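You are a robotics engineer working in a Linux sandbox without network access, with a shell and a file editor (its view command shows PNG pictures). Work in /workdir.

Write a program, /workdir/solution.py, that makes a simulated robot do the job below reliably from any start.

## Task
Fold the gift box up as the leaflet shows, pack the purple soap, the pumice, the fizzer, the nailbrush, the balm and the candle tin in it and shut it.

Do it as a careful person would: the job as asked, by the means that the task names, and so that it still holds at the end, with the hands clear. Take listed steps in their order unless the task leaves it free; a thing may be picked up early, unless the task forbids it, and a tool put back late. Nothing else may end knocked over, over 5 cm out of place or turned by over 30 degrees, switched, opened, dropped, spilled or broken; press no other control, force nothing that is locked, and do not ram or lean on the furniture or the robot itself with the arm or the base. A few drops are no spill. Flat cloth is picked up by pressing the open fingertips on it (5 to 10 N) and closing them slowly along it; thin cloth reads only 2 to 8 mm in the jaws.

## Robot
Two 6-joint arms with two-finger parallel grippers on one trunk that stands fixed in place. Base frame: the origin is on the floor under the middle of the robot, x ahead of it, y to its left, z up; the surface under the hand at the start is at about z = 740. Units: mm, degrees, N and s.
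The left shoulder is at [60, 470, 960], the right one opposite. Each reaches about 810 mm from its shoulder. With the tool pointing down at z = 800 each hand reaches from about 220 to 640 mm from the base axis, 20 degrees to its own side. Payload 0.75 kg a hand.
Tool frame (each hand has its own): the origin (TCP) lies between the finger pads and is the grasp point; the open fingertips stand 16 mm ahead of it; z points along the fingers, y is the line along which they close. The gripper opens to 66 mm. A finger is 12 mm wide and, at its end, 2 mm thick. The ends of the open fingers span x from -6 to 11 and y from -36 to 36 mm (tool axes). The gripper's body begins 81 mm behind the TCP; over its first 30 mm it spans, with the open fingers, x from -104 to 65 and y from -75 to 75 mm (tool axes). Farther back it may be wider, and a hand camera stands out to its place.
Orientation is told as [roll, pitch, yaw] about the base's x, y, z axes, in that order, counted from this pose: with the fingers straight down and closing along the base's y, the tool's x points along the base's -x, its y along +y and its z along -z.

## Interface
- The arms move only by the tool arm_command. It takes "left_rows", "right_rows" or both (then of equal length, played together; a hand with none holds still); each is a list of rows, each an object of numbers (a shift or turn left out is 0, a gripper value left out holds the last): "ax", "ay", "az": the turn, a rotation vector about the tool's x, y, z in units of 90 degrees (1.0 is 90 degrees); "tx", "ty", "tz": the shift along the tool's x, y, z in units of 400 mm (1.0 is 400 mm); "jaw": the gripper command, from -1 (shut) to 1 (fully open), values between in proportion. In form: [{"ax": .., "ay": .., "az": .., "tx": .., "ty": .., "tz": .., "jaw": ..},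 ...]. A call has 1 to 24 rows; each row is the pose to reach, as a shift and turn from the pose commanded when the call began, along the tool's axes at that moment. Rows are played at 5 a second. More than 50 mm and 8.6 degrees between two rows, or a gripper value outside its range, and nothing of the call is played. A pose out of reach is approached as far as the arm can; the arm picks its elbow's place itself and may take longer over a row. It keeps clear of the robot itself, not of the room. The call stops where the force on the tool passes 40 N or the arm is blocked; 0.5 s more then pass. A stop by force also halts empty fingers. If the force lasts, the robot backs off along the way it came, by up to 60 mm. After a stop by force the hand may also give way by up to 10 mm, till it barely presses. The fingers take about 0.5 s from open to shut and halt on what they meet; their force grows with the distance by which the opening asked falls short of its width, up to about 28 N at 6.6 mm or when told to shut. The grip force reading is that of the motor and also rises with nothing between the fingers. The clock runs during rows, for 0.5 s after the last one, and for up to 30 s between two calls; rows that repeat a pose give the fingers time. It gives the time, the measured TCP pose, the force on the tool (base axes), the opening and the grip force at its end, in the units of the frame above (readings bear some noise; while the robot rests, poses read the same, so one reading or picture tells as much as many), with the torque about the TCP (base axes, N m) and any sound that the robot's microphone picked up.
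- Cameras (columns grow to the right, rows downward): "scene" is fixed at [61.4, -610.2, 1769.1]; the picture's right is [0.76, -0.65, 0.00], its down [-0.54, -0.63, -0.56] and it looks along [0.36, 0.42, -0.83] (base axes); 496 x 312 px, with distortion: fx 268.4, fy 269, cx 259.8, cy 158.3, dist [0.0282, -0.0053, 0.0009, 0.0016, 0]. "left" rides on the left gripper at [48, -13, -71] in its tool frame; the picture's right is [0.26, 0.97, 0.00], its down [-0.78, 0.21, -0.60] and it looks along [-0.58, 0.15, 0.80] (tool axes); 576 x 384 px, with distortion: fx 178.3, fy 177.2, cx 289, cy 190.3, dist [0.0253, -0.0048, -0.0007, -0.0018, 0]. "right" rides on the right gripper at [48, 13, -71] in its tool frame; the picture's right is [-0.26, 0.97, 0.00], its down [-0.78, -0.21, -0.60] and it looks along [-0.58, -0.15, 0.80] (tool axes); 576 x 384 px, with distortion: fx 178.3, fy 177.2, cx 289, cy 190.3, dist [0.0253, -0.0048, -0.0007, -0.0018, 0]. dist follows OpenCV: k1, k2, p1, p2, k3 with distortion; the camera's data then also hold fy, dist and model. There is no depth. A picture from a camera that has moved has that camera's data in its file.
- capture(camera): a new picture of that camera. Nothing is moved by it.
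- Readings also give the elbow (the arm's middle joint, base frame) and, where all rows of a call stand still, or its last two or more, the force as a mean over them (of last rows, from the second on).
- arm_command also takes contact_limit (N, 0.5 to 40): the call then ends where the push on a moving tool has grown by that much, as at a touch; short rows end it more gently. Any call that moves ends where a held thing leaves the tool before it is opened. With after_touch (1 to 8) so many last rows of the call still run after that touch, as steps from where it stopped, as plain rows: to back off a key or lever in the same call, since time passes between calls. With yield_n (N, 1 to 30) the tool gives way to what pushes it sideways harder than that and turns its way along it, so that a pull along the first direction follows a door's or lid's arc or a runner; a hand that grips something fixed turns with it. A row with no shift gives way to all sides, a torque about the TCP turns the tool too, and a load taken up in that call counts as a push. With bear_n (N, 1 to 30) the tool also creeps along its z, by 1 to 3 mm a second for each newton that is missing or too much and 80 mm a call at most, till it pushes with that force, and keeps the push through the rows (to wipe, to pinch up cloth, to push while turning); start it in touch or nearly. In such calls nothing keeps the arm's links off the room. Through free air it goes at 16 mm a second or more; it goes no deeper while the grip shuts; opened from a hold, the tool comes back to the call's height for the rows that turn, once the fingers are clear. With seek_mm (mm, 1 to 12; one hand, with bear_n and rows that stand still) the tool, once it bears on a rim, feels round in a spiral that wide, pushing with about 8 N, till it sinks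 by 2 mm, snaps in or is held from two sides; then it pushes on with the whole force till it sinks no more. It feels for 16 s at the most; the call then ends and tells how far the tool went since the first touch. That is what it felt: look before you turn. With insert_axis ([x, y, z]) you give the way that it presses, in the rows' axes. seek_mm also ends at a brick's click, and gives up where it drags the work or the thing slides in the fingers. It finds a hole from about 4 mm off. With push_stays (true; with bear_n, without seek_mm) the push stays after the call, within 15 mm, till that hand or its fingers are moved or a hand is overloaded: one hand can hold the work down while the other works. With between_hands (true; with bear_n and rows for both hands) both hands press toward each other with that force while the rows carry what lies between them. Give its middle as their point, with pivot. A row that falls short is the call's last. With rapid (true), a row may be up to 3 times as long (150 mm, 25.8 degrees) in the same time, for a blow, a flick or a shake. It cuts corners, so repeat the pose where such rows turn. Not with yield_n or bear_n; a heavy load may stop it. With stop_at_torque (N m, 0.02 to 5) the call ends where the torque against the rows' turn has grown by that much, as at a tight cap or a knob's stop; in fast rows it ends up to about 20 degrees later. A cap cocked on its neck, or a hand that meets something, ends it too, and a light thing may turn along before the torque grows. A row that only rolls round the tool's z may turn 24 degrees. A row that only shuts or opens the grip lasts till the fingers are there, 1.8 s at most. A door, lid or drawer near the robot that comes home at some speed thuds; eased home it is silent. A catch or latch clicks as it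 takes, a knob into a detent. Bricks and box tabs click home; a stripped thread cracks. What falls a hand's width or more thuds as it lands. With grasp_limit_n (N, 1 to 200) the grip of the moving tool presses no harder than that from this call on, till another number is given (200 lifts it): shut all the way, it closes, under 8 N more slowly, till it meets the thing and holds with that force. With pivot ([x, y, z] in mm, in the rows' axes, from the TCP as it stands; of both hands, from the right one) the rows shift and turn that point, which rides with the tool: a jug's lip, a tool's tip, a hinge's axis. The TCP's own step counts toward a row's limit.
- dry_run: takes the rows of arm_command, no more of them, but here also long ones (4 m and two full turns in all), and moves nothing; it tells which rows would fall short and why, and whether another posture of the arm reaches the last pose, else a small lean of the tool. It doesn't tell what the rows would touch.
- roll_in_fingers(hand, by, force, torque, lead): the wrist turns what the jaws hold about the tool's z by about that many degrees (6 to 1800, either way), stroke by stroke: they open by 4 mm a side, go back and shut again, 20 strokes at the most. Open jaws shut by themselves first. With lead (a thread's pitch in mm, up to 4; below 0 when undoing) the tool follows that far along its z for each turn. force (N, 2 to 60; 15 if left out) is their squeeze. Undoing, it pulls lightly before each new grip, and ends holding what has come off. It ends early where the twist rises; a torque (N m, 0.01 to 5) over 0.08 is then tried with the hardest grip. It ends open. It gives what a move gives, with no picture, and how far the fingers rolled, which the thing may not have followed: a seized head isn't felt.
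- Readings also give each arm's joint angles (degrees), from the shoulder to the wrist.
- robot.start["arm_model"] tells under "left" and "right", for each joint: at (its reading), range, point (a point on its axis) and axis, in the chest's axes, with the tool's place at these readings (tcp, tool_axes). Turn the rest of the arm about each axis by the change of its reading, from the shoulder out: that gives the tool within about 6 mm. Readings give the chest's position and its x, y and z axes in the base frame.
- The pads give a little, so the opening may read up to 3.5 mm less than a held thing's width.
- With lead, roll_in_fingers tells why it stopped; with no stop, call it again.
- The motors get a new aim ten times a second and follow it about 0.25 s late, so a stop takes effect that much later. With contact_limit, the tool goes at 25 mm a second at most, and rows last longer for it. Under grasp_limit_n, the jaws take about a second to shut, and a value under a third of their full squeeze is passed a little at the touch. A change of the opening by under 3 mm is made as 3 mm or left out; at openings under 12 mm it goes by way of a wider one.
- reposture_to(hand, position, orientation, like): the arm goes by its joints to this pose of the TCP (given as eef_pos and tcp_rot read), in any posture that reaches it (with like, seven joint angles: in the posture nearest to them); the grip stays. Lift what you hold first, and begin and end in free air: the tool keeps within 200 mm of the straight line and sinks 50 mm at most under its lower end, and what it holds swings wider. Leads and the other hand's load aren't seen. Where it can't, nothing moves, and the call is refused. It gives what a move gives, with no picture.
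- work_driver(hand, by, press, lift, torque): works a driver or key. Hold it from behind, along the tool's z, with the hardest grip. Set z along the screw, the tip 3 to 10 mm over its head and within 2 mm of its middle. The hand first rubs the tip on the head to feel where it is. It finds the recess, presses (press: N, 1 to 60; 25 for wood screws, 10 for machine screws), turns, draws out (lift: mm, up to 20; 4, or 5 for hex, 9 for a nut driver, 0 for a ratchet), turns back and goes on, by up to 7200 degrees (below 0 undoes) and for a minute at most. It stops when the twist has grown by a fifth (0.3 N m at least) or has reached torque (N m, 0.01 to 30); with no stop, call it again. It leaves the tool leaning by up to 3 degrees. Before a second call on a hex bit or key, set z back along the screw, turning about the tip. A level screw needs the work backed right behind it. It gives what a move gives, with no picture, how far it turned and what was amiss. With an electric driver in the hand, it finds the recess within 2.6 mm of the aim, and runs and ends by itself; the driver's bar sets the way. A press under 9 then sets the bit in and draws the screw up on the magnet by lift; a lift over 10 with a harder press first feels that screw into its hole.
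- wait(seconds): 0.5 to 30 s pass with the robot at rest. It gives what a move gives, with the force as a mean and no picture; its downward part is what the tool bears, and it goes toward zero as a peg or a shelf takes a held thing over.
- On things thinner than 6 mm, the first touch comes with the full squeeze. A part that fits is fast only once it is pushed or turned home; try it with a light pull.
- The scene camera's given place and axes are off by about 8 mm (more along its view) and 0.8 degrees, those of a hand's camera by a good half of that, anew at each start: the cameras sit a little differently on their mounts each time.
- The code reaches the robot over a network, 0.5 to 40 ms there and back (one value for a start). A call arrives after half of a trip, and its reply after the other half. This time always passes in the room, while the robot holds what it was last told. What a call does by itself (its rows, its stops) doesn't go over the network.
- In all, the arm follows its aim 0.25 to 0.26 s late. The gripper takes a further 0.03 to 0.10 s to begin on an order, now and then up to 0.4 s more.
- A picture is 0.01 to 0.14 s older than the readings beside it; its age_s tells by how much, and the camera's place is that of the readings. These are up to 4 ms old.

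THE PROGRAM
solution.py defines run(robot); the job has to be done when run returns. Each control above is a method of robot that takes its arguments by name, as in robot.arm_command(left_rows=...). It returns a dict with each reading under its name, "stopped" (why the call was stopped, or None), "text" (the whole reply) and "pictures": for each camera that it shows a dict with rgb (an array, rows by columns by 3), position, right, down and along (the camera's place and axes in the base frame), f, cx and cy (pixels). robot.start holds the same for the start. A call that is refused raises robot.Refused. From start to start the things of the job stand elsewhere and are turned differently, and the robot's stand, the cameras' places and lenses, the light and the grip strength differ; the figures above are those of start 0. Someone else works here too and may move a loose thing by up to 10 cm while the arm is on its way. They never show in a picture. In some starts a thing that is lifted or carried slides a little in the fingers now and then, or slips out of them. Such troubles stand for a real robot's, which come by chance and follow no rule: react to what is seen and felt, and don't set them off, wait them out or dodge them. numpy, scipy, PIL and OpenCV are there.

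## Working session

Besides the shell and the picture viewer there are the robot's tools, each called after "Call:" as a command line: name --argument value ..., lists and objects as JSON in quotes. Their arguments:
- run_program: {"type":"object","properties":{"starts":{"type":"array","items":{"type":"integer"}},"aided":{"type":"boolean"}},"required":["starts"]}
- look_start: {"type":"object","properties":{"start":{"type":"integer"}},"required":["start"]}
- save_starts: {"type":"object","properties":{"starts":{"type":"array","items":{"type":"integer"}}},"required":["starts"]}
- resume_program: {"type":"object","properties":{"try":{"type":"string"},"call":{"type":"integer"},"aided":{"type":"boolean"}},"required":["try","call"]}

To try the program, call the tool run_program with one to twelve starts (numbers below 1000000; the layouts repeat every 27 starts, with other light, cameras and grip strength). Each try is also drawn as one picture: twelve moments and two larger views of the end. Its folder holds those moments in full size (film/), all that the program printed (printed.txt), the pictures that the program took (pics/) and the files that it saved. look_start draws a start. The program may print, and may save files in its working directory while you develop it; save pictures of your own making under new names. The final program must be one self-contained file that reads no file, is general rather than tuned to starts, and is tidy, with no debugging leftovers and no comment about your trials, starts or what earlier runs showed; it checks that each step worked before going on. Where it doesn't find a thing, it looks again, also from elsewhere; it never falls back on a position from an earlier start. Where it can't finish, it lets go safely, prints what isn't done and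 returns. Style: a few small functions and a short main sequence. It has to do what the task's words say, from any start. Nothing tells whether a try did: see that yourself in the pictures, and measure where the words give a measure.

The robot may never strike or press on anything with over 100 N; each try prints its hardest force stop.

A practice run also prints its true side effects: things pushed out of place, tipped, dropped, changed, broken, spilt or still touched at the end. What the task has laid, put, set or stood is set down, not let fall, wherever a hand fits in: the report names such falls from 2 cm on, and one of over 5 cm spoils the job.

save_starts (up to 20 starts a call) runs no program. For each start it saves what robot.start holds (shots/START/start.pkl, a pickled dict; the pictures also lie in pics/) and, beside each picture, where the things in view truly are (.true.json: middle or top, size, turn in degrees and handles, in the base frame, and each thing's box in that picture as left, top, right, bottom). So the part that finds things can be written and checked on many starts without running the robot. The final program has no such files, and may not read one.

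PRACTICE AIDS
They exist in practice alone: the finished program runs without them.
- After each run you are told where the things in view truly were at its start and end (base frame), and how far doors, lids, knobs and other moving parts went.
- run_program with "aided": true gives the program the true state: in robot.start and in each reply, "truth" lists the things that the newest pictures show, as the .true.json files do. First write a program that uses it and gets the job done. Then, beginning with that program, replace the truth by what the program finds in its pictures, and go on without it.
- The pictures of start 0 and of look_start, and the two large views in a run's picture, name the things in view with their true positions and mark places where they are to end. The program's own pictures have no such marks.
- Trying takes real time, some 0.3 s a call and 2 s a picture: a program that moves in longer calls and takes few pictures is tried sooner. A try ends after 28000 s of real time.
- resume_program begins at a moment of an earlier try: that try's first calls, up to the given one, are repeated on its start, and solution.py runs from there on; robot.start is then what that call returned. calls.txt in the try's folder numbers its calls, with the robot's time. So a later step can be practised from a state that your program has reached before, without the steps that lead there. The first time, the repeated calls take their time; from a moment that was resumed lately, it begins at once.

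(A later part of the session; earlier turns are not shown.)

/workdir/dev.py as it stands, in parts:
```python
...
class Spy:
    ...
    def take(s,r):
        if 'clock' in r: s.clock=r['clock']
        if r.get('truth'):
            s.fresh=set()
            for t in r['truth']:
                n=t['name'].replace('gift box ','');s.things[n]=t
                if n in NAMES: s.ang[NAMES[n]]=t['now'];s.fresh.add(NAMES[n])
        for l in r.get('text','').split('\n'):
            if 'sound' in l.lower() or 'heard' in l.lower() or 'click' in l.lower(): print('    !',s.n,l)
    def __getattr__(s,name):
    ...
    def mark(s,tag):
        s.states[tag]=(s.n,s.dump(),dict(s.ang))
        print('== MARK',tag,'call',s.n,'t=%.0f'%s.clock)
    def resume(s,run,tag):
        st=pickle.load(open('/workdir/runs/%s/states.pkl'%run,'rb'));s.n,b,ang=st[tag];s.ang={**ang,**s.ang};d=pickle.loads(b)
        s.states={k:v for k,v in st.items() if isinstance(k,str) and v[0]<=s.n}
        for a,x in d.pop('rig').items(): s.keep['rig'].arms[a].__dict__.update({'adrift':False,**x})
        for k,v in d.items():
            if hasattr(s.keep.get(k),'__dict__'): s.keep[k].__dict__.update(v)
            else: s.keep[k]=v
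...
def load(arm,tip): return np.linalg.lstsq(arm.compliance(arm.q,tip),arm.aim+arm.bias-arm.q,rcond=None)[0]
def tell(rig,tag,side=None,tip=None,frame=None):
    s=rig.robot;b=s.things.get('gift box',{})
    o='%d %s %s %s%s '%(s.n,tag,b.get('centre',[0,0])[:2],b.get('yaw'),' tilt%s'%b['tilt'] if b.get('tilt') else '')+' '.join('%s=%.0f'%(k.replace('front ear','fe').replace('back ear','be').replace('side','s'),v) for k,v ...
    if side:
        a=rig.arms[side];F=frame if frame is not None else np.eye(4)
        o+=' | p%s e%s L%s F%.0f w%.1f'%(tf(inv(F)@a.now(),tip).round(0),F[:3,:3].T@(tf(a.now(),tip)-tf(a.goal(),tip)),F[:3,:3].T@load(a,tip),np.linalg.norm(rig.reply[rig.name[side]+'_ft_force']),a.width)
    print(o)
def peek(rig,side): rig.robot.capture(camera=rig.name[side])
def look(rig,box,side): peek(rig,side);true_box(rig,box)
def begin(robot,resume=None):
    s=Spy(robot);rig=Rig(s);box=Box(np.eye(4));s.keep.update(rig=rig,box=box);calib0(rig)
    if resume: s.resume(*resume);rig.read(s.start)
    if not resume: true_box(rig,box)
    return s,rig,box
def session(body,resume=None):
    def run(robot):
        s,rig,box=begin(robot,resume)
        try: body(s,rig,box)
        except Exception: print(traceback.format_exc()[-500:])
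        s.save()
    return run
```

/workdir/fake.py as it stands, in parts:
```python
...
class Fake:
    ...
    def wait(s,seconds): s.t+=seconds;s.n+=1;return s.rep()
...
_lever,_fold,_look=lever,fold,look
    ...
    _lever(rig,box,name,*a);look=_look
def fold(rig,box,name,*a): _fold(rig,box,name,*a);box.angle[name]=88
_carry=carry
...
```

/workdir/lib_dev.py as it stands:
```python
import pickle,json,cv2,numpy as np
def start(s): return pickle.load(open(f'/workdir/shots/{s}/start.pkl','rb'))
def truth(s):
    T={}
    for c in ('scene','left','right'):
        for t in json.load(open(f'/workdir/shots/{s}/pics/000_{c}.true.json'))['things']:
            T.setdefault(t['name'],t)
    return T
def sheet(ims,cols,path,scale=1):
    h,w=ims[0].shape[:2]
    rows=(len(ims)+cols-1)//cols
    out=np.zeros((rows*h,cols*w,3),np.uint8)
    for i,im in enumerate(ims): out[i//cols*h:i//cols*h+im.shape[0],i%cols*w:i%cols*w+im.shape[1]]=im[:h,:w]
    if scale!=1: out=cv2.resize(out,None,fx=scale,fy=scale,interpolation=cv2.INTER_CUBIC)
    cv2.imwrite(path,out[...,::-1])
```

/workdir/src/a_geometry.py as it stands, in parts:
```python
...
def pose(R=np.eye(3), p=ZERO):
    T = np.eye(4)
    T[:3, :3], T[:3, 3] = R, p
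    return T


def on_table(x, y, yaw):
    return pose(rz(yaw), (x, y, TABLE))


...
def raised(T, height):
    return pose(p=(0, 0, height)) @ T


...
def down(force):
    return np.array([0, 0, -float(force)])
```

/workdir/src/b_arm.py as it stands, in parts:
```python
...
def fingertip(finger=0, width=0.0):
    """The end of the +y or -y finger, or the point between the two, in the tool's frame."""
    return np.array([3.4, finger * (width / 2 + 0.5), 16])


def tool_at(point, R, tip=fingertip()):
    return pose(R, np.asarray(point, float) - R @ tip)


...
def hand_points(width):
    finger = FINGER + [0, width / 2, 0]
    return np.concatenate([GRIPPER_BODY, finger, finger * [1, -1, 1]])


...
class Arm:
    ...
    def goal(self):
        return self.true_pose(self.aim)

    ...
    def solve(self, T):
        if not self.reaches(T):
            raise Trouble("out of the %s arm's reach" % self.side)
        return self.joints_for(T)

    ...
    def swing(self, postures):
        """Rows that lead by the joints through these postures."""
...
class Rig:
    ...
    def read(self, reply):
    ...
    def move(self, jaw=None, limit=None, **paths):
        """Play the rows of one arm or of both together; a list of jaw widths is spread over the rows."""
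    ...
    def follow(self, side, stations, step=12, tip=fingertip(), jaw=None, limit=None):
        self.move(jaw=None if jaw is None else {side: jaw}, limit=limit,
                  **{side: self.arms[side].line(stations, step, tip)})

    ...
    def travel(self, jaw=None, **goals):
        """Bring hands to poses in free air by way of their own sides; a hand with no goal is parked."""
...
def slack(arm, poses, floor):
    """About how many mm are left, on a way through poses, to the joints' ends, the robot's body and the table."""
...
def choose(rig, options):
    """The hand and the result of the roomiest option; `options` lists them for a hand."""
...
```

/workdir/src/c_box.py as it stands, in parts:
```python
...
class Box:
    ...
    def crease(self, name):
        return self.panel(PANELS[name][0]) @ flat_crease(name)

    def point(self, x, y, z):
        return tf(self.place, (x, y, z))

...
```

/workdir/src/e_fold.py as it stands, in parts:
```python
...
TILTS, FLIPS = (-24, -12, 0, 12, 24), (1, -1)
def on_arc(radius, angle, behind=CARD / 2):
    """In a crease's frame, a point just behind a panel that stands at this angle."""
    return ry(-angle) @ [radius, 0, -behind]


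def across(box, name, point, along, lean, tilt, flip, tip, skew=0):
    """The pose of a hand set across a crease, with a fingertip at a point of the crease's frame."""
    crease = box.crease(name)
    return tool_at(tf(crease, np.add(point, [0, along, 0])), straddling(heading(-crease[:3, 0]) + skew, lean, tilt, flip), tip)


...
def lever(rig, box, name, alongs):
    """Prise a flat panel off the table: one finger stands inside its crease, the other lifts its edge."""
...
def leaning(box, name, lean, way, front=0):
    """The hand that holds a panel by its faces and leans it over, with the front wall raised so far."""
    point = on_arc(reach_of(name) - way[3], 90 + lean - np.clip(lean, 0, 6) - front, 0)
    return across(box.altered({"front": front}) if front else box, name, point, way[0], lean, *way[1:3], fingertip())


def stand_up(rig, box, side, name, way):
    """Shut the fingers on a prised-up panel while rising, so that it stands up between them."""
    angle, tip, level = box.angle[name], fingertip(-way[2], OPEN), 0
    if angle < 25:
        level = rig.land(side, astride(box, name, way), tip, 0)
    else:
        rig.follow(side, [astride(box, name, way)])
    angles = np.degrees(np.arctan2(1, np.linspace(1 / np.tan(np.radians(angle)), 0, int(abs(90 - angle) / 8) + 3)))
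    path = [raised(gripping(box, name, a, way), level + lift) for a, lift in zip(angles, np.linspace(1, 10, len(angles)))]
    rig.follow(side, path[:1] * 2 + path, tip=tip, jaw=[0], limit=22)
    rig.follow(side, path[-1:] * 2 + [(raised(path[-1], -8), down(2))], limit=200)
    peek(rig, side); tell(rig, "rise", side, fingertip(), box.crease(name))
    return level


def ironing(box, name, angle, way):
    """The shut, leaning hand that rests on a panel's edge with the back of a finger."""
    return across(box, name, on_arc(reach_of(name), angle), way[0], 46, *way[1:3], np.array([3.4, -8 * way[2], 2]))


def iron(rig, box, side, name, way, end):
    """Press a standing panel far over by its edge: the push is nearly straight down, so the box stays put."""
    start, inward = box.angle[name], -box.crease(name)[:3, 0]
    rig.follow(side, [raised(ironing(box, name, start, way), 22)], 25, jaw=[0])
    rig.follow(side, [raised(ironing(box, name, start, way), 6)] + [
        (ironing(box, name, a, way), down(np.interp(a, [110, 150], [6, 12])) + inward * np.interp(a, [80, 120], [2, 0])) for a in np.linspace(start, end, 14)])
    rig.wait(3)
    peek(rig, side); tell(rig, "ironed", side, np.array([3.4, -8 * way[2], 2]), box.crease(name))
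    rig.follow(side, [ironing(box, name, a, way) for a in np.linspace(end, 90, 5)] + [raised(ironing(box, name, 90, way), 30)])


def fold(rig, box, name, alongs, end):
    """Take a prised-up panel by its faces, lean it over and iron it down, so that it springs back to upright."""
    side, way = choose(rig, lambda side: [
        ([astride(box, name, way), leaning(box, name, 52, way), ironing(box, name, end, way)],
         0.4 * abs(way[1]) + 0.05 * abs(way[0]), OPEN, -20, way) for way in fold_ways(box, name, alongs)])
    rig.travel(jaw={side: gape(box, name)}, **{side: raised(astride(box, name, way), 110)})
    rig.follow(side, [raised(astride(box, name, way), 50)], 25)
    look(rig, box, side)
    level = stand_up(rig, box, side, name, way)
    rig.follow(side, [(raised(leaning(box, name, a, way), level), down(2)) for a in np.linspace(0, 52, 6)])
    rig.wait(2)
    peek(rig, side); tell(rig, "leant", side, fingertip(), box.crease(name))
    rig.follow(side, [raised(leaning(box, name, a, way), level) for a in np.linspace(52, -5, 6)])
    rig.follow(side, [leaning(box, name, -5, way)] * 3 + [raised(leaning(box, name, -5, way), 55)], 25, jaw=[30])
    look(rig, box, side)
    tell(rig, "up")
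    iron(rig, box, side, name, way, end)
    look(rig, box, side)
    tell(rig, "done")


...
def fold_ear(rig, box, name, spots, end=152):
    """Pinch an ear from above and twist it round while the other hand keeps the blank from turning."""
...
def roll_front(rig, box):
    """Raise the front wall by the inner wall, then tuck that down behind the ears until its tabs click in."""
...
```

Call:
resume_program --try "053_start0" --call 52 --aided true

```text
start 0: the program ran to its end; ended at 159 s after 30 calls; force stops 0; side effects: gift box left side is still touched; picture: runs/057_start0/film.png
truly, at the start (base frame, mm): gift box middle [390.0, 13.0, 741.0], turned 12.0 degrees; purple soap middle [550.0, 255.0, 750.0], turned 81.0 degrees; gift box inside top [389.0, 14.0, 743.0], turned 12.0 degrees; pumice middle [572.0, 496.0, 750.0], turned 145.0 degrees; fizzer middle [681.0, -171.0, 749.0], turned 29.0 degrees; nailbrush middle [674.0, -369.0, 751.0], turned 100.0 degrees; balm middle [423.0, 543.0, 749.0], turned 128.0 degrees; candle tin middle [529.0, -372.0, 749.0], turned -107.0 degrees; gift box left back ear middle [256.0, 104.0, 741.0], turned to 0.0 degrees (shut 90.0, open 0.0); gift box back wall middle [365.0, 127.0, 741.0], turned to -0.0 degrees (shut 90.0, open 0.0); gift box left lid wing middle [242.0, 219.0, 741.0], turned to 0.0 degrees (shut 90.0, open 0.0); gift box left side middle [280.0, -11.0, 741.0], turned to 0.0 degrees (shut 90.0, open 0.0); gift box lid middle [342.0, 237.0, 741.0], turned to 0.0 degrees (shut 90.0, open 0.0); gift box right back ear middle [475.0, 150.0, 741.0], turned to 0.0 degrees (shut 90.0, open 0.0); gift box right lid wing middle [441.0, 261.0, 741.0], turned to 0.0 degrees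 (shut 90.0, open 0.0); gift box lid flap middle [320.0, 342.0, 741.0], turned to 0.0 degrees (shut 90.0, open 0.0)
truly, at the end (base frame, mm): gift box middle [352.0, 3.0, 741.0], turned 5.0 degrees; purple soap middle [550.0, 255.0, 750.0], turned 81.0 degrees; gift box inside top [352.0, 4.0, 743.0], turned 5.0 degrees; pumice middle [572.0, 496.0, 750.0], turned 145.0 degrees; fizzer middle [681.0, -171.0, 749.0], turned 29.0 degrees; nailbrush middle [674.0, -369.0, 751.0], turned 100.0 degrees; balm middle [423.0, 543.0, 749.0], turned 128.0 degrees; candle tin middle [529.0, -372.0, 749.0], turned -107.0 degrees; gift box left side middle [248.0, -6.0, 760.0], turned to 47.6 degrees (shut 90.0, open 0.0); gift box left back ear middle [239.0, 111.0, 760.0], turned to 0.3 degrees (shut 90.0, open 0.0); gift box back wall middle [343.0, 119.0, 742.0], turned to 0.0 degrees (shut 90.0, open 0.0); gift box left front ear middle [258.0, -123.0, 760.0], turned to -0.0 degrees (shut 90.0, open 0.0); gift box left lid wing middle [232.0, 226.0, 742.0], turned to 0.7 degrees (shut 90.0, open 0.0); gift box front wall middle [361.0, -114.0, 742.0], turned to 0.0 degrees (shut 90.0, open 0.0); gift box right side middle [446.0, 10.0, 766.0], turned to 71.1 degrees (shut 90.0, open 0.0); gift box lid middle [334.0, 231.0, 742.0], turned to -0.0 degrees (shut 90.0, open 0.0)
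truly, parts that move: gift box left back ear turns from 90 (shut) to 0 (open) degrees: 0 at the start, 0 to 0.3 on the way, 0.3 at the end; gift box back wall turns from 90 (shut) to 0 (open) degrees: -0 at the start, -0 to 1.1 on the way, 0 at the end; gift box left lid wing turns from 90 (shut) to 0 (open) degrees: 0 at the start, 0 to 0.7 on the way, 0.7 at the end; gift box left side turns from 90 (shut) to 0 (open) degrees: 0 at the start, 0 to 47.6 on the way, 47.6 at the end; gift box lid turns from 90 (shut) to 0 (open) degrees: 0 at the start, 0 to 0 on the way, -0 at the end; gift box right back ear turns from 90 (shut) to 0 (open) degrees: 0 at the start, -3.6 to 0.3 on the way, -1.1 at the end; gift box right lid wing turns from 90 (shut) to 0 (open) degrees: 0 at the start, 0 to 0.3 on the way, 0.3 at the end; gift box lid flap turns from 90 (shut) to 0 (open) degrees: 0 at the start, 0 to 0.1 on the way, 0.1 at the end
    . score [(23, 'left'), (12, 'right')]
62 rise [351.0, 10.0] -1.0 s-=47 s+=73 | p[-3. 42. 33.] e[-0.8  2.1 -0.9] L[ 2.6 -3.2 -3.7] F8 w5.1
65 leant [370.0, 2.0] 2.0 s-=47 be+=-4 s+=137 fe+=-3 | p[-27.  38.  24.] e[-3.4 -2.4  1.7] L[ 1.7 -0.7 -4.4] F6 w2.7
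68 up [372.0, 5.0] 2.0 s-=47 be+=-1 s+=77 fe+=-1
72 ironed [347.0, 4.0] 5.0 s-=47 be+=-1 s+=85 fe+=-1 | p[-24.  44.  47.] e[23.2  3.9 26.8] L[  3.1  -9.8 -33.7] F34 w0.0
74 done [344.0, 2.0] 4.0 s-=47 be+=-1 s+=71 fe+=-1
== MARK s+ call 74 t=142
    . score [(7, 'left'), (-1, 'right')]
~~~~~~~~^^^^^^^^^^^^^^^^^^^^^^^^^^^^^^^^^^^^^^^^^^^^^^^^^^^^^^^
  File "/workdir/src/b_arm.py", line 242, in follow
    self.move(jaw=None if jaw is None else {side: jaw}, limit=limit,
    ~~~~~~~~~^^^^^^^^^^^^^^^^^^^^^^^^^^^^^^^^^^^^^^^^^^^^^^^^^^^^^^^
              **{side: self.arms[side].line(stations, step, tip)})
              ^^^^^^^^^^^^^^^^^^^^^^^^^^^^^^^^^^^^^^^^^^^^^^^^^^^^
  File "/workdir/src/b_arm.py", line 235, in move
    raise Trouble(stop)
<run_path>.Trouble: a move fell short
```

```bash
cd /workdir; python3 - <<'EOF'
p='src/e_fold.py';s=open(p).read()
a=s.index('def iron(rig');b=s.index('def fold(rig')
s=s[:a]+'''def iron(rig, box, name, alongs, end):
    """Press a standing panel far over by its edge: the push is nearly straight down, so the box stays put."""
    side, way = choose(rig, lambda side: [
        ([ironing(box, name, a, way) for a in (box.angle[name], end)], 0.4 * abs(way[1]) + 0.1 * abs(way[0]), 0, -10, way)
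        for way in itertools.product(alongs, TILTS, FLIPS)])
    rig.travel(jaw={side: 0}, **{side: raised(ironing(box, name, box.angle[name], way), 60)})
    rig.follow(side, [raised(ironing(box, name, box.angle[name], way), 25)], 25)
    look(rig, box, side)
    start, inward, tip = box.angle[name], -box.crease(name)[:3, 0], np.array([3.4, -8 * way[2], 2])
    rig.follow(side, [raised(ironing(box, name, start, way), 6), (ironing(box, name, start, way), down(5) + inward)] + [
        (ironing(box, name, a, way), down(np.interp(a, [105, 130], [17, 11])) + inward * np.interp(a, [100, 130], [5, 0]))
        for a in np.linspace(start, end, 14)], 12, tip)
    rig.wait(3)
    peek(rig, side); tell(rig, "ironed", side, tip, box.crease(name))
    rig.follow(side, [ironing(box, name, a, way) for a in np.linspace(end, 90, 5)] + [raised(ironing(box, name, 90, way), 30)])
    look(rig, box, side)
    tell(rig, "done")


'''+s[b:]
s=s.replace('''    tell(rig, "up")
    iron(rig, box, side, name, way, end)
    look(rig, box, side)
    tell(rig, "done")
''','''    tell(rig, "up")
''').replace("leaning(box, name, 52, way), ironing(box, name, end, way)]","leaning(box, name, 52, way)]").replace("def fold(rig, box, name, alongs, end):","def fold(rig, box, name, alongs):")
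s=s.replace("[(raised(path[-1], -8), down(2))]","[raised(path[-1], -6)]")
s=s.replace("[(raised(leaning(box, name, a, way), level), down(2)) for a in np.linspace(0, 52, 6)]","[raised(leaning(box, name, a, way), level + 4 - a / 13) for a in np.linspace(0, 52, 6)]")
open(p,'w').write(s)
p='fake.py';s=open(p).read()
s=s.replace("def fold(rig,box,name,*a): _fold(rig,box,name,*a);box.angle[name]=88","def fold(rig,box,name,*a): _fold(rig,box,name,*a);box.angle[name]=77\n_iron=iron\ndef iron(rig,box,name,*a): _iron(rig,box,name,*a);box.angle[name]=88")
open(p,'w').write(s)
EOF
cat > solution.py <<'EOF'
exec(open('/workdir/dev.py').read())
def body(s,rig,box):
  for k in range(2):
    iron(rig,box,'side+',(-20,0,20),158);s.mark('i%d'%k)
    if box.angle['side+']>84: break
  else: return
  lever(rig,box,'inner',(0,));s.mark('li')
  for name,spots in (('back ear+',[(0,-117)]),('back ear-',[(0,-117)]),('front ear+',[(0,120)]),('front ear-',[(0,120)])):
    fold_ear(rig,box,name,spots);s.mark(name)
  roll_front(rig,box);s.mark('front')
run=session(body,('055_start0','s-'))
EOF
python3 fake.py | tail -30
```

```text
    . score [(30, 'left'), (30, 'right')]
== MARK i0 call 107 t=21
    . score [(23, 'right')]
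    inner set -0.0
    inner set 20.0
== MARK li call 116 t=41
    . left gap inf room 30 25
    left -1 (0, -117)
== MARK back ear+ call 136 t=79
    . left gap 20 room 19 22
    left -1 (0, -117)
== MARK back ear- call 155 t=121
    . right gap inf room 10 25
    right 1 (0, 120)
== MARK front ear+ call 175 t=160
    . right gap 21 room 30 22
    right 1 (0, 120)
== MARK front ear- call 194 t=198
    . right gap 14 room 27 11
    right (0, 0, -1, np.float64(17.06680515195087)) (0, 55)
== MARK lifted call 214 t=232
== MARK front call 238 t=256
robot time 255.8 cpu 1.7129402160644531
```

Call:
resume_program --try "055_start0" --call 97 --aided true

```text
start 0: the program ran to its end; ended at 460 s after 145 calls; force stops 0; side effects: none; picture: runs/058_start0/film.png
truly, at the start (base frame, mm): gift box middle [390.0, 13.0, 741.0], turned 12.0 degrees; purple soap middle [550.0, 255.0, 750.0], turned 81.0 degrees; gift box inside top [389.0, 14.0, 743.0], turned 12.0 degrees; pumice middle [572.0, 496.0, 750.0], turned 145.0 degrees; fizzer middle [681.0, -171.0, 749.0], turned 29.0 degrees; nailbrush middle [674.0, -369.0, 751.0], turned 100.0 degrees; balm middle [423.0, 543.0, 749.0], turned 128.0 degrees; candle tin middle [529.0, -372.0, 749.0], turned -107.0 degrees; gift box left back ear middle [256.0, 104.0, 741.0], turned to 0.0 degrees (shut 90.0, open 0.0); gift box back wall middle [365.0, 127.0, 741.0], turned to -0.0 degrees (shut 90.0, open 0.0); gift box left lid wing middle [242.0, 219.0, 741.0], turned to 0.0 degrees (shut 90.0, open 0.0); gift box left side middle [280.0, -11.0, 741.0], turned to 0.0 degrees (shut 90.0, open 0.0); gift box lid middle [342.0, 237.0, 741.0], turned to 0.0 degrees (shut 90.0, open 0.0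); gift box right back ear middle [475.0, 150.0, 741.0], turned to 0.0 degrees (shut 90.0, open 0.0); gift box right lid wing middle [441.0, 261.0, 741.0], turned to 0.0 degrees (shut 90.0, open 0.0); gift box lid flap middle [320.0, 342.0, 741.0], turned to 0.0 degrees (shut 90.0, open 0.0)
truly, at the end (base frame, mm): gift box middle [380.0, 20.0, 742.0], turned 2.0 degrees; purple soap middle [550.0, 255.0, 750.0], turned 81.0 degrees; gift box inside top [380.0, 22.0, 743.0], turned 2.0 degrees; pumice middle [572.0, 496.0, 750.0], turned 145.0 degrees; fizzer middle [681.0, -171.0, 749.0], turned 29.0 degrees; nailbrush middle [674.0, -369.0, 751.0], turned 100.0 degrees; balm middle [423.0, 543.0, 749.0], turned 128.0 degrees; candle tin middle [529.0, -372.0, 749.0], turned -107.0 degrees; gift box inner wall middle [384.0, -83.0, 800.0], turned to 73.0 degrees (shut 90.0, open 0.0); gift box wall top middle [385.0, -104.0, 785.0], turned to 27.1 degrees (shut 90.0, open 0.0); gift box left back ear middle [317.0, 106.0, 769.0], turned to 89.2 degrees (shut 90.0, open 0.0); gift box right back ear middle [436.0, 111.0, 769.0], turned to 89.0 degrees (shut 90.0, open 0.0); gift box front wall middle [384.0, -87.0, 762.0], turned to 51.2 degrees (shut 90.0, open 0.0); gift box left front ear middle [325.0, -71.0, 769.0], turned to 88.2 degrees (shut 90.0, open 0.0); gift box right front ear middle [442.0, -66.0, 769.0], turned to 88.2 degrees (shut 90.0, open 0.0); gift box back wall middle [375.0, 137.0, 742.0], turned to -0.0 degrees (shut 90.0, open 0.0)
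truly, parts that move: gift box left back ear turns from 90 (shut) to 0 (open) degrees: 0 at the start, -28.4 to 154.8 on the way, 89.2 at the end; gift box back wall turns from 90 (shut) to 0 (open) degrees: -0 at the start, -0.3 to 1.5 on the way, -0 at the end; gift box left lid wing turns from 90 (shut) to 0 (open) degrees: 0 at the start, 0 to 1.3 on the way, 1.1 at the end; gift box left side turns from 90 (shut) to 0 (open) degrees: 0 at the start, 0 to 148.7 on the way, 86.5 at the end; gift box lid turns from 90 (shut) to 0 (open) degrees: 0 at the start, 0 to 0.1 on the way, -0 at the end; gift box right back ear turns from 90 (shut) to 0 (open) degrees: 0 at the start, -28.8 to 154.6 on the way, 89 at the end; gift box right lid wing turns from 90 (shut) to 0 (open) degrees: 0 at the start, 0 to 0.8 on the way, 0.7 at the end; gift box lid flap turns from 90 (shut) to 0 (open) degrees: 0 at the start, 0 to 0.1 on the way, 0.1 at the end
22
    right 1 (0, 120)
190 ear [375.0, 13.0] 2.0 be-=90 be+=90 inner=18 fe-=64 fe+=89 | p[19. -4. 38.] e[-0.9  1.3 -1.5] L[ 2.2 -3.  -1. ] F3 w2.0
192 ear [375.0, 13.0] 2.0 be-=90 s-=85 be+=90 fe-=154 fe+=89 | p[-41.  -3.  17.] e[-1.9  2.4 -3.8] L[ 2.1 -3.2 -0. ] F4 w2.0
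198 done [376.0, 13.0] 2.0 be-=90 s-=86 be+=90 fe-=90 fe+=89
== MARK front ear- call 198 t=398
    . right gap 14 room 27 11
    right (0, 0, -1, np.float64(15.668223552773508)) (0, 55)
209 rise [375.0, 15.0] 3.0 be-=90 be+=90 inner=73 rim=13 fe-=90 front=2 fe+=89 | p[-1. -1. 35.] e[ 0.7 -0.5 -0.5] L[-1.2  1.2 -0.4] F4 w2.0
212 leant [375.0, 15.0] 3.0 be-=90 be+=90 inner=114 rim=7 fe-=90 fe+=89 | p[37.  1. 29.] e[-4.2  0.7  0.7] L[ 5.8 -4.7 -1. ] F7 w2.0
215 lifted [374.0, 15.0] 2.0 tilt1 be-=90 back=1 be+=90 inner=64 rim=3 fe-=90 front=50 fe+=89 | p[18. -1. 76.] e[ 3.  -0.7 -4.7] L[-2.9  1.9  2.6] F12 w2.0
218 let go [374.0, 15.0] 2.0 be-=90 be+=90 inner=64 rim=1 fe-=90 front=24 fe+=89 | p[49. -1. 59.] e[-1.2 -0.5 -2.4] L[ 2.6 -2.2  4.2] F10 w66.0
== MARK lifted call 218 t=434
221 scoop [374.0, 15.0] 2.0 be-=90 be+=90 inner=64 rim=1 fe-=90 front=47 fe+=89 | p[25.  1. 26.] e[-2.6  0.5  2.2] L[-1.9 -0.4  2. ] F7 w66.0
223 scoop [374.0, 15.0] 2.0 be-=90 be+=90 inner=64 rim=1 fe-=90 front=84 s+=86 fe+=89 | p[ 1. -1. 35.] e[-1.9 -0.9 -1.1] L[ 0.8 -3.4  3.6] F8 w66.0
226 tuck 164 [374.0, 15.0] 2.0 be-=90 be+=90 inner=83 rim=4 fe-=90 front=78 fe+=89 | p[-9. -4. 46.] e[-1.8 -4.  -2.7] L[ 1.5 -1.6  0.2] F3 w44.5
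228 tuck 190 [374.0, 16.0] 2.0 be-=90 be+=90 inner=104 rim=7 fe-=90 front=83 fe+=89 | p[-13.  -3.  38.] e[-4.  -3.4 -2.6] L[ 4.5 -3.7  2.9] F8 w36.0
230 tuck 217 [374.0, 16.0] 2.0 be-=90 be+=90 inner=121 rim=8 fe-=90 front=90 fe+=90 | p[-15.  -3.  31.] e[-6.6 -3.  -0.3] L[ 4.3 -4.2  2.3] F9 w28.6
232 tuck 243 [374.0, 16.0] 2.0 be-=90 be+=90 inner=130 rim=15 fe-=90 front=90 fe+=90 | p[-12.  -3.  27.] e[-6.2 -2.8  3.4] L[-2.2 -0.3 -4.4] F17 w21.8
234 tuck 270 [374.0, 16.0] 2.0 be-=90 be+=90 inner=127 rim=36 fe-=90 front=90 fe+=90 | p[-9. -2. 24.] e[-6.  -1.8  7.1] L[-6.6  2.  -9. ] F20 w15.0
236 squeezed [374.0, 16.0] 2.0 be-=90 be+=90 inner=123 rim=52 fe-=90 front=90 fe+=90 | p[-7. -2. 23.] e[-3.5 -1.7  5.4] L[-8.4  3.1 -9.3] F20 w10.2
238 pressed [374.0, 16.0] 2.0 be-=90 be+=90 inner=120 rim=59 fe-=90 front=90 fe+=90 | p[-6. -2. 21.] e[-2.9 -1.6  7.5] L[-11.4   5.5 -24.7] F32 w8.2
242 done [380.0, 20.0] 2.0 be-=89 be+=89 inner=73 rim=27 fe-=88 front=51 fe+=88
== MARK front call 242 t=460
```

```bash
cd /workdir; grep -n '!' runs/058_start0/printed.txt; head -14 runs/058_start0/printed.txt | cut -c1-200; cat vw.py; python3 - <<'EOF'
import pickle
L=pickle.load(open('/workdir/runs/058_start0/log.pkl','rb'))
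print([(i,l['call'],l['cam']) for i,l in enumerate(L)][-10:])
EOF
python3 vw.py - "[-4,-3,-2,-1]" 2 1.2
```

```text
    . score [(30, 'left'), (30, 'right')]
105 ironed [383.0, 7.0] 3.0 s-=86 be+=-29 fe-=-11 s+=149 fe+=-29 | p[-46.  -1.  24.] e[ 1.1 -1.3  3.8] L[  0.7  -0.9 -14.1] F17 w0.0
107 done [375.0, 9.0] 3.0 s-=86 be+=-11 fe-=-11 s+=86 fe+=-11
== MARK i0 call 107 t=206
    . score [(25, 'right')]
    inner set -0.0
    inner set 18.4
== MARK li call 122 t=238
    . left gap inf room 30 25
    left -1 (0, -117)
133 ear [376.0, 14.0] 2.0 be+=65 inner=18 fe-=-11 s+=86 fe+=-11 | p[19. -6. 41.] e[-0.9 -0.8  0.9] L[-0.1  0.7 -0.5] F5 w2.0
135 ear [376.0, 14.0] 2.0 s-=86 be+=154 inner=18 fe-=-11 s+=86 fe+=-11 | p[-38.  -6.  21.] e[ 1.2 -0.1 -0.6] L[-1.3  0.7 -0.9] F11 w2.0
141 done [376.0, 14.0] 2.0 be+=90 inner=18 fe-=-11 s+=86 fe+=-11
== MARK back ear+ call 141 t=275
import sys,glob
from lib_dev import *
run=sorted(glob.glob('runs/*'))[-1] if sys.argv[1]=='-' else glob.glob('runs/%s*'%sys.argv[1])[0]
L=pickle.load(open(run+'/log.pkl','rb'));ix=eval(sys.argv[2]) if len(sys.argv)>2 and sys.argv[2]!='-' else range(len(L));ims=[]
for i in ix:
    e=L[i];im=e['pic']['rgb'];im=cv2.rotate(im,cv2.ROTATE_180) if e['cam']!='scene' else cv2.resize(im,(576,384))
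    im=(255*(im/255.)**.8).astype(np.uint8);cv2.putText(im,'%d %s c%d %s'%(i%len(L),e['cam'],e['call'],e['tag']),(5,378),0,.6,(255,255,0),1);ims.append(im)
sheet(ims,int(sys.argv[3]) if len(sys.argv)>3 else 3,'v/a.png',float(sys.argv[4]) if len(sys.argv)>4 else 0.85)
[(26, 221, 'right'), (27, 223, 'right'), (28, 226, 'right'), (29, 228, 'right'), (30, 230, 'right'), (31, 232, 'right'), (32, 234, 'right'), (33, 236, 'right'), (34, 238, 'right'), (35, 242, 'right')]
```

View /workdir/v/a.png

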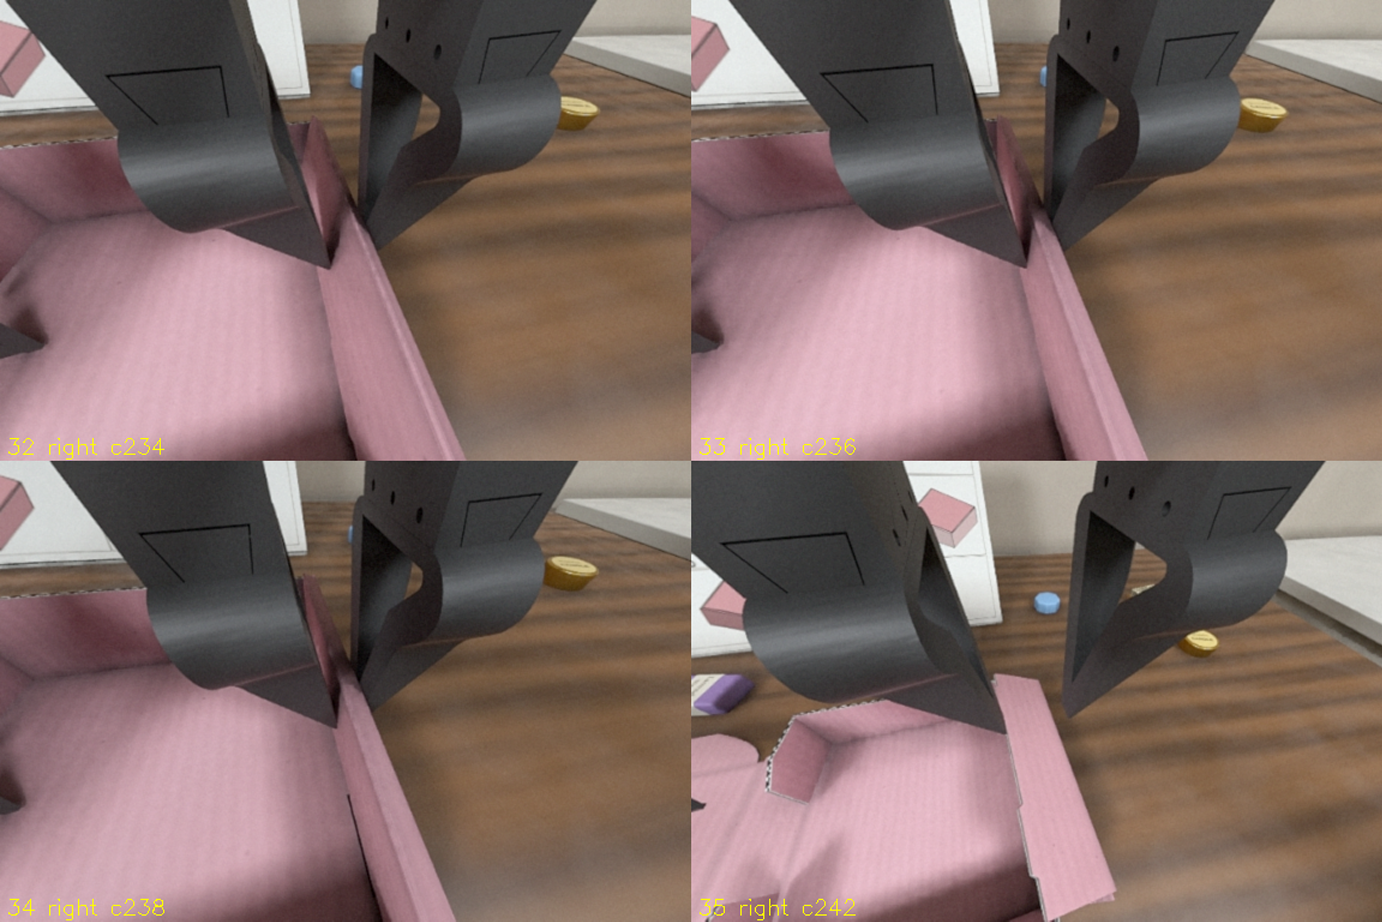

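```bash
cd /workdir; python3 - <<'EOF'
p='dev.py';s=open(p).read()
s=s.replace("""        st=pickle.load(open('/workdir/runs/%s/states.pkl'%run,'rb'));s.n,b,ang=st[tag]""","""        st=pickle.load(open('/workdir/runs/%s/states.pkl'%run,'rb'))
        if isinstance(tag,int):
            tr=pickle.load(open('/workdir/runs/%s/trace.pkl'%run,'rb'));t=[t for t in tr if t[0]<=tag][-1];st[tag]=(tag,t[3],t[5])
        s.n,b,ang=st[tag]""")
s=s.replace("if 'sound' in l.lower() or 'heard' in l.lower() or 'click' in l.lower(): print('    !',s.n,l)","if any(w in l.lower() for w in ('sound','heard','click','microph','thud')): print('    !',s.n,l[:150])")
open(p,'w').write(s)
EOF
cat > solution.py <<'EOF'
exec(open('/workdir/dev.py').read())
def body(s,rig,box):
  side,way,level=s.keep['loc'];arm=rig.arms[side];C=box.crease('front');T=arm.goal();t=fingertip();P=tf(T,t)
  def lean(a,dz=0): 
    A=pose(C[:3,:3],P);return raised(A@pose(ry(-a))@inv(A)@T,dz)
  F=C[:3,:3]@[-2,0,-15]
  def show(k): peek(rig,side);tell(rig,k,side,t,C)
  rig.wait(3);show('wait')
  for a in (8,16,24,8,-8,0):
    rig.follow(side,[(lean(a),F)]*3,2);show('lean%d'%a)
  rig.follow(side,[(lean(0),F+down(8))]*3,2);show('more')
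  rig.follow(side,[lean(0,6)]*3,jaw=[30]);show('open')
run=session(body,('058_start0',237))
EOF
python3 fake.py | tail -30
```

```text
GAP 5 0 12
GAP 5 1 9
GAP 5 2 9
GAP 5 3 9
GAP 7 0 14
GAP 7 1 16
GAP 7 2 16
GAP 7 3 16
GAP 9 0 5
GAP 9 1 4
GAP 9 2 6
GAP 9 3 13
GAP 9 4 18
robot time 15.8 cpu 0.07658052444458008
```

Call:
resume_program --try "058_start0" --call 237 --aided true

```text
start 0: the program ran to its end; ended at 472 s after 18 calls; force stops 0; side effects: gift box is still touched; gift box inner is still touched; picture: runs/059_start0/film.png
truly, at the start (base frame, mm): gift box middle [390.0, 13.0, 741.0], turned 12.0 degrees; purple soap middle [550.0, 255.0, 750.0], turned 81.0 degrees; gift box inside top [389.0, 14.0, 743.0], turned 12.0 degrees; pumice middle [572.0, 496.0, 750.0], turned 145.0 degrees; fizzer middle [681.0, -171.0, 749.0], turned 29.0 degrees; nailbrush middle [674.0, -369.0, 751.0], turned 100.0 degrees; balm middle [423.0, 543.0, 749.0], turned 128.0 degrees; candle tin middle [529.0, -372.0, 749.0], turned -107.0 degrees; gift box left back ear middle [256.0, 104.0, 741.0], turned to 0.0 degrees (shut 90.0, open 0.0); gift box back wall middle [365.0, 127.0, 741.0], turned to -0.0 degrees (shut 90.0, open 0.0); gift box left lid wing middle [242.0, 219.0, 741.0], turned to 0.0 degrees (shut 90.0, open 0.0); gift box left side middle [280.0, -11.0, 741.0], turned to 0.0 degrees (shut 90.0, open 0.0); gift box lid middle [342.0, 237.0, 741.0], turned to 0.0 degrees (shut 90.0, open 0.0); gift box right back ear middle [475.0, 150.0, 741.0], turned to 0.0 degrees (shut 90.0, open 0.0); gift box right lid wing middle [441.0, 261.0, 741.0], turned to 0.0 degrees (shut 90.0, open 0.0); gift box lid flap middle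 [320.0, 342.0, 741.0], turned to 0.0 degrees (shut 90.0, open 0.0)
truly, at the end (base frame, mm): gift box middle [374.0, 16.0, 741.0], turned 2.0 degrees; purple soap middle [550.0, 255.0, 750.0], turned 81.0 degrees; gift box inside top [374.0, 18.0, 743.0], turned 2.0 degrees; pumice middle [572.0, 496.0, 750.0], turned 145.0 degrees; fizzer middle [681.0, -171.0, 749.0], turned 29.0 degrees; nailbrush middle [674.0, -369.0, 751.0], turned 100.0 degrees; candle tin middle [529.0, -372.0, 749.0], turned -107.0 degrees; gift box inner wall middle [377.0, -62.0, 773.0], turned to 112.5 degrees (shut 90.0, open 0.0); gift box front wall middle [378.0, -75.0, 767.0], turned to 89.2 degrees (shut 90.0, open 0.0); gift box wall top middle [378.0, -73.0, 795.0], turned to 48.5 degrees (shut 90.0, open 0.0); gift box back wall middle [369.0, 134.0, 742.0], turned to 0.2 degrees (shut 90.0, open 0.0); gift box right back ear middle [429.0, 107.0, 768.0], turned to 89.5 degrees (shut 90.0, open 0.0); gift box left back ear middle [311.0, 102.0, 768.0], turned to 89.8 degrees (shut 90.0, open 0.0); gift box right side middle [461.0, 20.0, 767.0], turned to 87.9 degrees (shut 90.0, open 0.0); gift box left side middle [286.0, 13.0, 767.0], turned to 87.9 degrees (shut 90.0, open 0.0); gift box lid middle [364.0, 245.0, 742.0], turned to -0.3 degrees (shut 90.0, open 0.0)
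truly, parts that move: gift box left back ear turns from 90 (shut) to 0 (open) degrees: 0 at the start, -10.8 to 154.8 on the way, 89.8 at the end; gift box back wall turns from 90 (shut) to 0 (open) degrees: -0 at the start, -0.3 to 1.3 on the way, 0.2 at the end; gift box left lid wing turns from 90 (shut) to 0 (open) degrees: 0 at the start, 0 to 1.3 on the way, 1.1 at the end; gift box left side turns from 90 (shut) to 0 (open) degrees: 0 at the start, 0 to 87.9 on the way, 87.9 at the end; gift box lid turns from 90 (shut) to 0 (open) degrees: 0 at the start, -0.3 to 0.1 on the way, -0.3 at the end; gift box right back ear turns from 90 (shut) to 0 (open) degrees: 0 at the start, -28.8 to 154.6 on the way, 89.5 at the end; gift box right lid wing turns from 90 (shut) to 0 (open) degrees: 0 at the start, 0 to 0.8 on the way, 0.7 at the end; gift box lid flap turns from 90 (shut) to 0 (open) degrees: 0 at the start, 0 to 0.1 on the way, 0.1 at the end
239 wait [374.0, 16.0] 2.0 be-=90 be+=90 inner=119 rim=60 front=90 s+=88 fe+=90 | p[-6. -2. 20.] e[-3.  -1.6  6.6] L[-10.2   4.5 -23.1] F31 w8.5
241 lean8 [374.0, 16.0] 2.0 be-=90 be+=90 inner=119 rim=60 front=90 s+=88 fe+=90 | p[-5. -1. 19.] e[-2.2 -0.8  5.9] L[ -5.5   3.7 -21.4] F32 w10.5
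243 lean16 [374.0, 16.0] 2.0 be-=90 be+=90 inner=119 rim=60 front=90 s+=88 fe+=90 | p[-4. -1. 19.] e[-0.8 -0.6  5.2] L[ -7.9   5.4 -21.7] F34 w15.3
245 lean24 [374.0, 16.0] 2.0 be-=90 be+=90 inner=119 rim=60 front=90 s+=88 fe+=90 | p[-3.  0. 18.] e[0.5 0.  4.2] L[ -9.6   6.4 -21.4] F33 w20.4
247 lean8 [374.0, 16.0] 2.0 be-=90 be+=90 inner=120 rim=60 front=90 s+=88 fe+=90 | p[-6. -1. 15.] e[-2.4 -1.4  2. ] L[ -2.7   1.3 -16. ] F15 w10.9
249 lean-8 [374.0, 16.0] 2.0 be-=90 be+=90 inner=120 rim=60 front=90 s+=88 fe+=90 | p[-7. -2. 14.] e[-3.9 -2.1  0.3] L[  1.4  -1.7 -12.9] F15 w8.8
251 lean0 [374.0, 16.0] 2.0 be-=90 be+=90 inner=119 rim=60 front=90 s+=88 fe+=90 | p[-6. -2. 13.] e[-3.3 -1.6 -0.3] L[  0.5  -1.2 -13. ] F24 w8.5
253 more [374.0, 16.0] 2.0 be-=90 be+=90 inner=119 rim=61 front=90 s+=88 fe+=90 | p[-7. -2. 11.] e[-3.5 -1.6 -1.9] L[  2.7  -3.1 -18. ] F28 w8.5
255 open [374.0, 16.0] 2.0 be-=90 be+=90 inner=112 rim=48 front=89 s+=88 fe+=90 | p[-7. -5. 16.] e[-3.8 -4.6 -3.7] L[ 3.8 -1.6  5.2] F6 w30.9
```

```bash
cd /workdir; cat > t4.py <<'EOF'
exec(open('/workdir/dev.py').read())
from lib_dev import start
class R: pass
x=R();x.start=start(0);s,rig,box=begin(x,('058_start0',235))
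box.place=on_table(374,16,2);side,way,level=s.keep['loc'];A=rig.arms[side];B=rig.arms[OTHER[side]]
box.angle.update(front=90,rim=55,inner=120)
for along,tilt,flip in itertools.product((-30,0,30),(-20,0,20),(1,-1)):
  TA=across(box,'front',on_arc(20,90,2),along,-3,tilt,flip,fingertip(flip,10))
  ra=slack(A,[TA],10)
  if ra<0: continue
  tree=cKDTree(tf(TA,hand_points(12)));best=[]
  for u in (-62,-50,50,62):
    p=box.point(u,-87,57)
    for az in range(0,360,20):
      for t in (15,30,45):
        for roll in range(0,360,30):
          Rm=rz(az)@ry(-t)@DOWN@rz(roll);T=tool_at(p,Rm)
          r=slack(B,[T],50)
          if r>0: best.append((round(min(r,tree.query(tf(T,hand_points(0)))[0].min()-15)-.15*t),u,az,t,roll,round(r)))
  print(along,tilt,flip,round(ra),sorted(best)[::-1][:3])
print(way)
EOF
python3 t4.py
```

```text
-30 -20 1 14 [(15, 62, 260, 45, 0, 22), (12, 62, 260, 45, 30, 19), (11, 62, 260, 45, 330, 19)]
-30 -20 -1 30 [(1, 62, 260, 45, 150, 10), (0, 62, 260, 45, 240, 16), (0, 62, 260, 45, 60, 18)]
-30 0 1 30 [(-3, 62, 260, 45, 300, 18), (-3, 62, 260, 45, 210, 10), (-4, 62, 260, 45, 120, 16)]
-30 0 -1 30 [(-14, 62, 260, 45, 120, 16), (-14, -62, 300, 15, 210, 30), (-15, 50, 300, 15, 300, 3)]
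-30 20 1 30 [(-12, -62, 320, 45, 240, 8), (-14, -62, 340, 45, 330, 19), (-14, -62, 320, 45, 330, 19)]
-30 20 -1 30 [(-1, -62, 0, 45, 0, 18), (-3, -62, 340, 45, 240, 3), (-3, -62, 340, 45, 60, 4)]
0 -20 1 30 [(1, 62, 260, 45, 120, 16), (0, 62, 260, 45, 300, 18), (-1, 62, 260, 45, 30, 19)]
0 -20 -1 30 [(-6, 62, 260, 45, 30, 19), (-6, 50, 260, 45, 30, 19), (-9, 62, 260, 45, 240, 16)]
0 0 1 30 [(-15, 50, 320, 15, 120, 3), (-15, 50, 300, 15, 120, 7), (-15, 50, 300, 15, 30, 2)]
0 0 -1 30 [(-4, -62, 0, 45, 270, 3), (-4, -62, 0, 45, 90, 3), (-4, -62, 0, 45, 0, 18)]
0 20 1 30 [(2, -62, 320, 45, 30, 8), (2, -62, 0, 45, 330, 11), (-1, -62, 340, 45, 330, 19)]
0 20 -1 30 [(15, -50, 0, 45, 0, 22), (15, -62, 0, 30, 90, 20), (15, -62, 0, 30, 0, 30)]
30 -20 1 30 [(-14, -50, 340, 15, 60, 30), (-14, -62, 0, 15, 180, 24), (-15, 62, 300, 15, 120, 0)]
30 -20 -1 30 [(-8, -62, 0, 45, 270, 3), (-8, -62, 0, 45, 90, 3), (-11, -62, 340, 45, 240, 3)]
30 0 1 30 [(-11, -62, 0, 45, 0, 18), (-13, -50, 320, 45, 0, 22), (-13, -62, 340, 45, 0, 16)]
30 0 -1 30 [(15, -62, 0, 30, 90, 20), (13, -62, 340, 30, 60, 17), (12, -62, 340, 45, 330, 19)]
30 20 1 29 [(12, -50, 320, 45, 30, 19), (12, -50, 0, 45, 330, 19), (12, -50, 0, 45, 30, 19)]
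30 20 -1 24 [(26, -50, 340, 30, 330, 30), (26, -50, 0, 30, 330, 30), (26, -50, 0, 30, 30, 30)]
(0, 0, -1, np.float64(15.668223552773508))
```

```bash
cd /workdir; cat > solution.py <<'EOF'
exec(open('/workdir/dev.py').read())
def body(s,rig,box):
  side,way,level=s.keep['loc'];arm=rig.arms[side];o=OTHER[side];C=box.crease('front');t=fingertip()
  def show(k,who=o): peek(rig,side);tell(rig,k,who,t,box.place)
  rig.follow(o,[rig.arms[o].goal(),raised(rig.arms[o].goal(),20)]);rig.follow(o,[pose(p=(-40,60,60))@rig.arms[o].goal()],30)
  TA=raised(across(box,'front',on_arc(22,90,2),8,-3,24,-1,fingertip(-1,10)),level)
  rig.follow(side,[(TA,C[:3,:3]@[-3,0,-3])]);show('tilted',side)
  T=tool_at(box.point(-58,-87,56),ry(-38)@DOWN@rz(90))
  rig.move(**{o:rig.arms[o].swing([rig.arms[o].solve(pose(p=(-40,60,60))@T)])})
  rig.follow(o,[raised(T,25),raised(T,5),(T,down(6))],12);show('touch')
  for f in (14,22):
    rig.follow(o,[(T,down(f))]*2);show('B%d'%f)
  s.mark('B')
  for lim in (14,8,4):
    rig.follow(side,[(TA,C[:3,:3]@[-3,0,-3])]*4,limit=lim);show('lim%d'%lim,side)
  rig.follow(side,[(TA,C[:3,:3]@[-3,0,-3])]*4,jaw=[14]);show('w14',side)
  rig.follow(o,[(T,down(27))]*2);show('B27')
  rig.follow(side,[TA]*3,jaw=[30]);show('open')
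  rig.follow(o,[raised(T,15)]);show('off')
run=session(body,('058_start0',235))
EOF
python3 fake.py | tail -30
```

```text
GAP 1 1 17
GAP 1 2 13
GAP 1 3 9
GAP 1 4 9
GAP 1 5 9
GAP 1 6 13
GAP 1 7 10
GAP 1 8 10
== MARK B call 247 t=17
robot time 25.500000000000004 cpu 0.1395711898803711
```

```bash
cd /workdir; sed -i "s|rig.follow(o,\[rig.arms\[o\].goal(),raised(rig.arms\[o\].goal(),20)\]);rig.follow(o,\[pose(p=(-40,60,60))@rig.arms\[o\].goal()\],30)|G=rig.arms[o].goal();rig.follow(o,[G,pose(p=(0,25,8))@G,pose(p=(0,50,30))@G,pose(p=(-30,70,80))@G],20)|" solution.py; python3 fake.py | tail
```

```text
GAP 1 1 17
GAP 1 2 13
GAP 1 3 9
GAP 1 4 9
GAP 1 5 9
GAP 1 6 13
== MARK B call 246 t=16
robot time 25.400000000000002 cpu 0.13180303573608398
```

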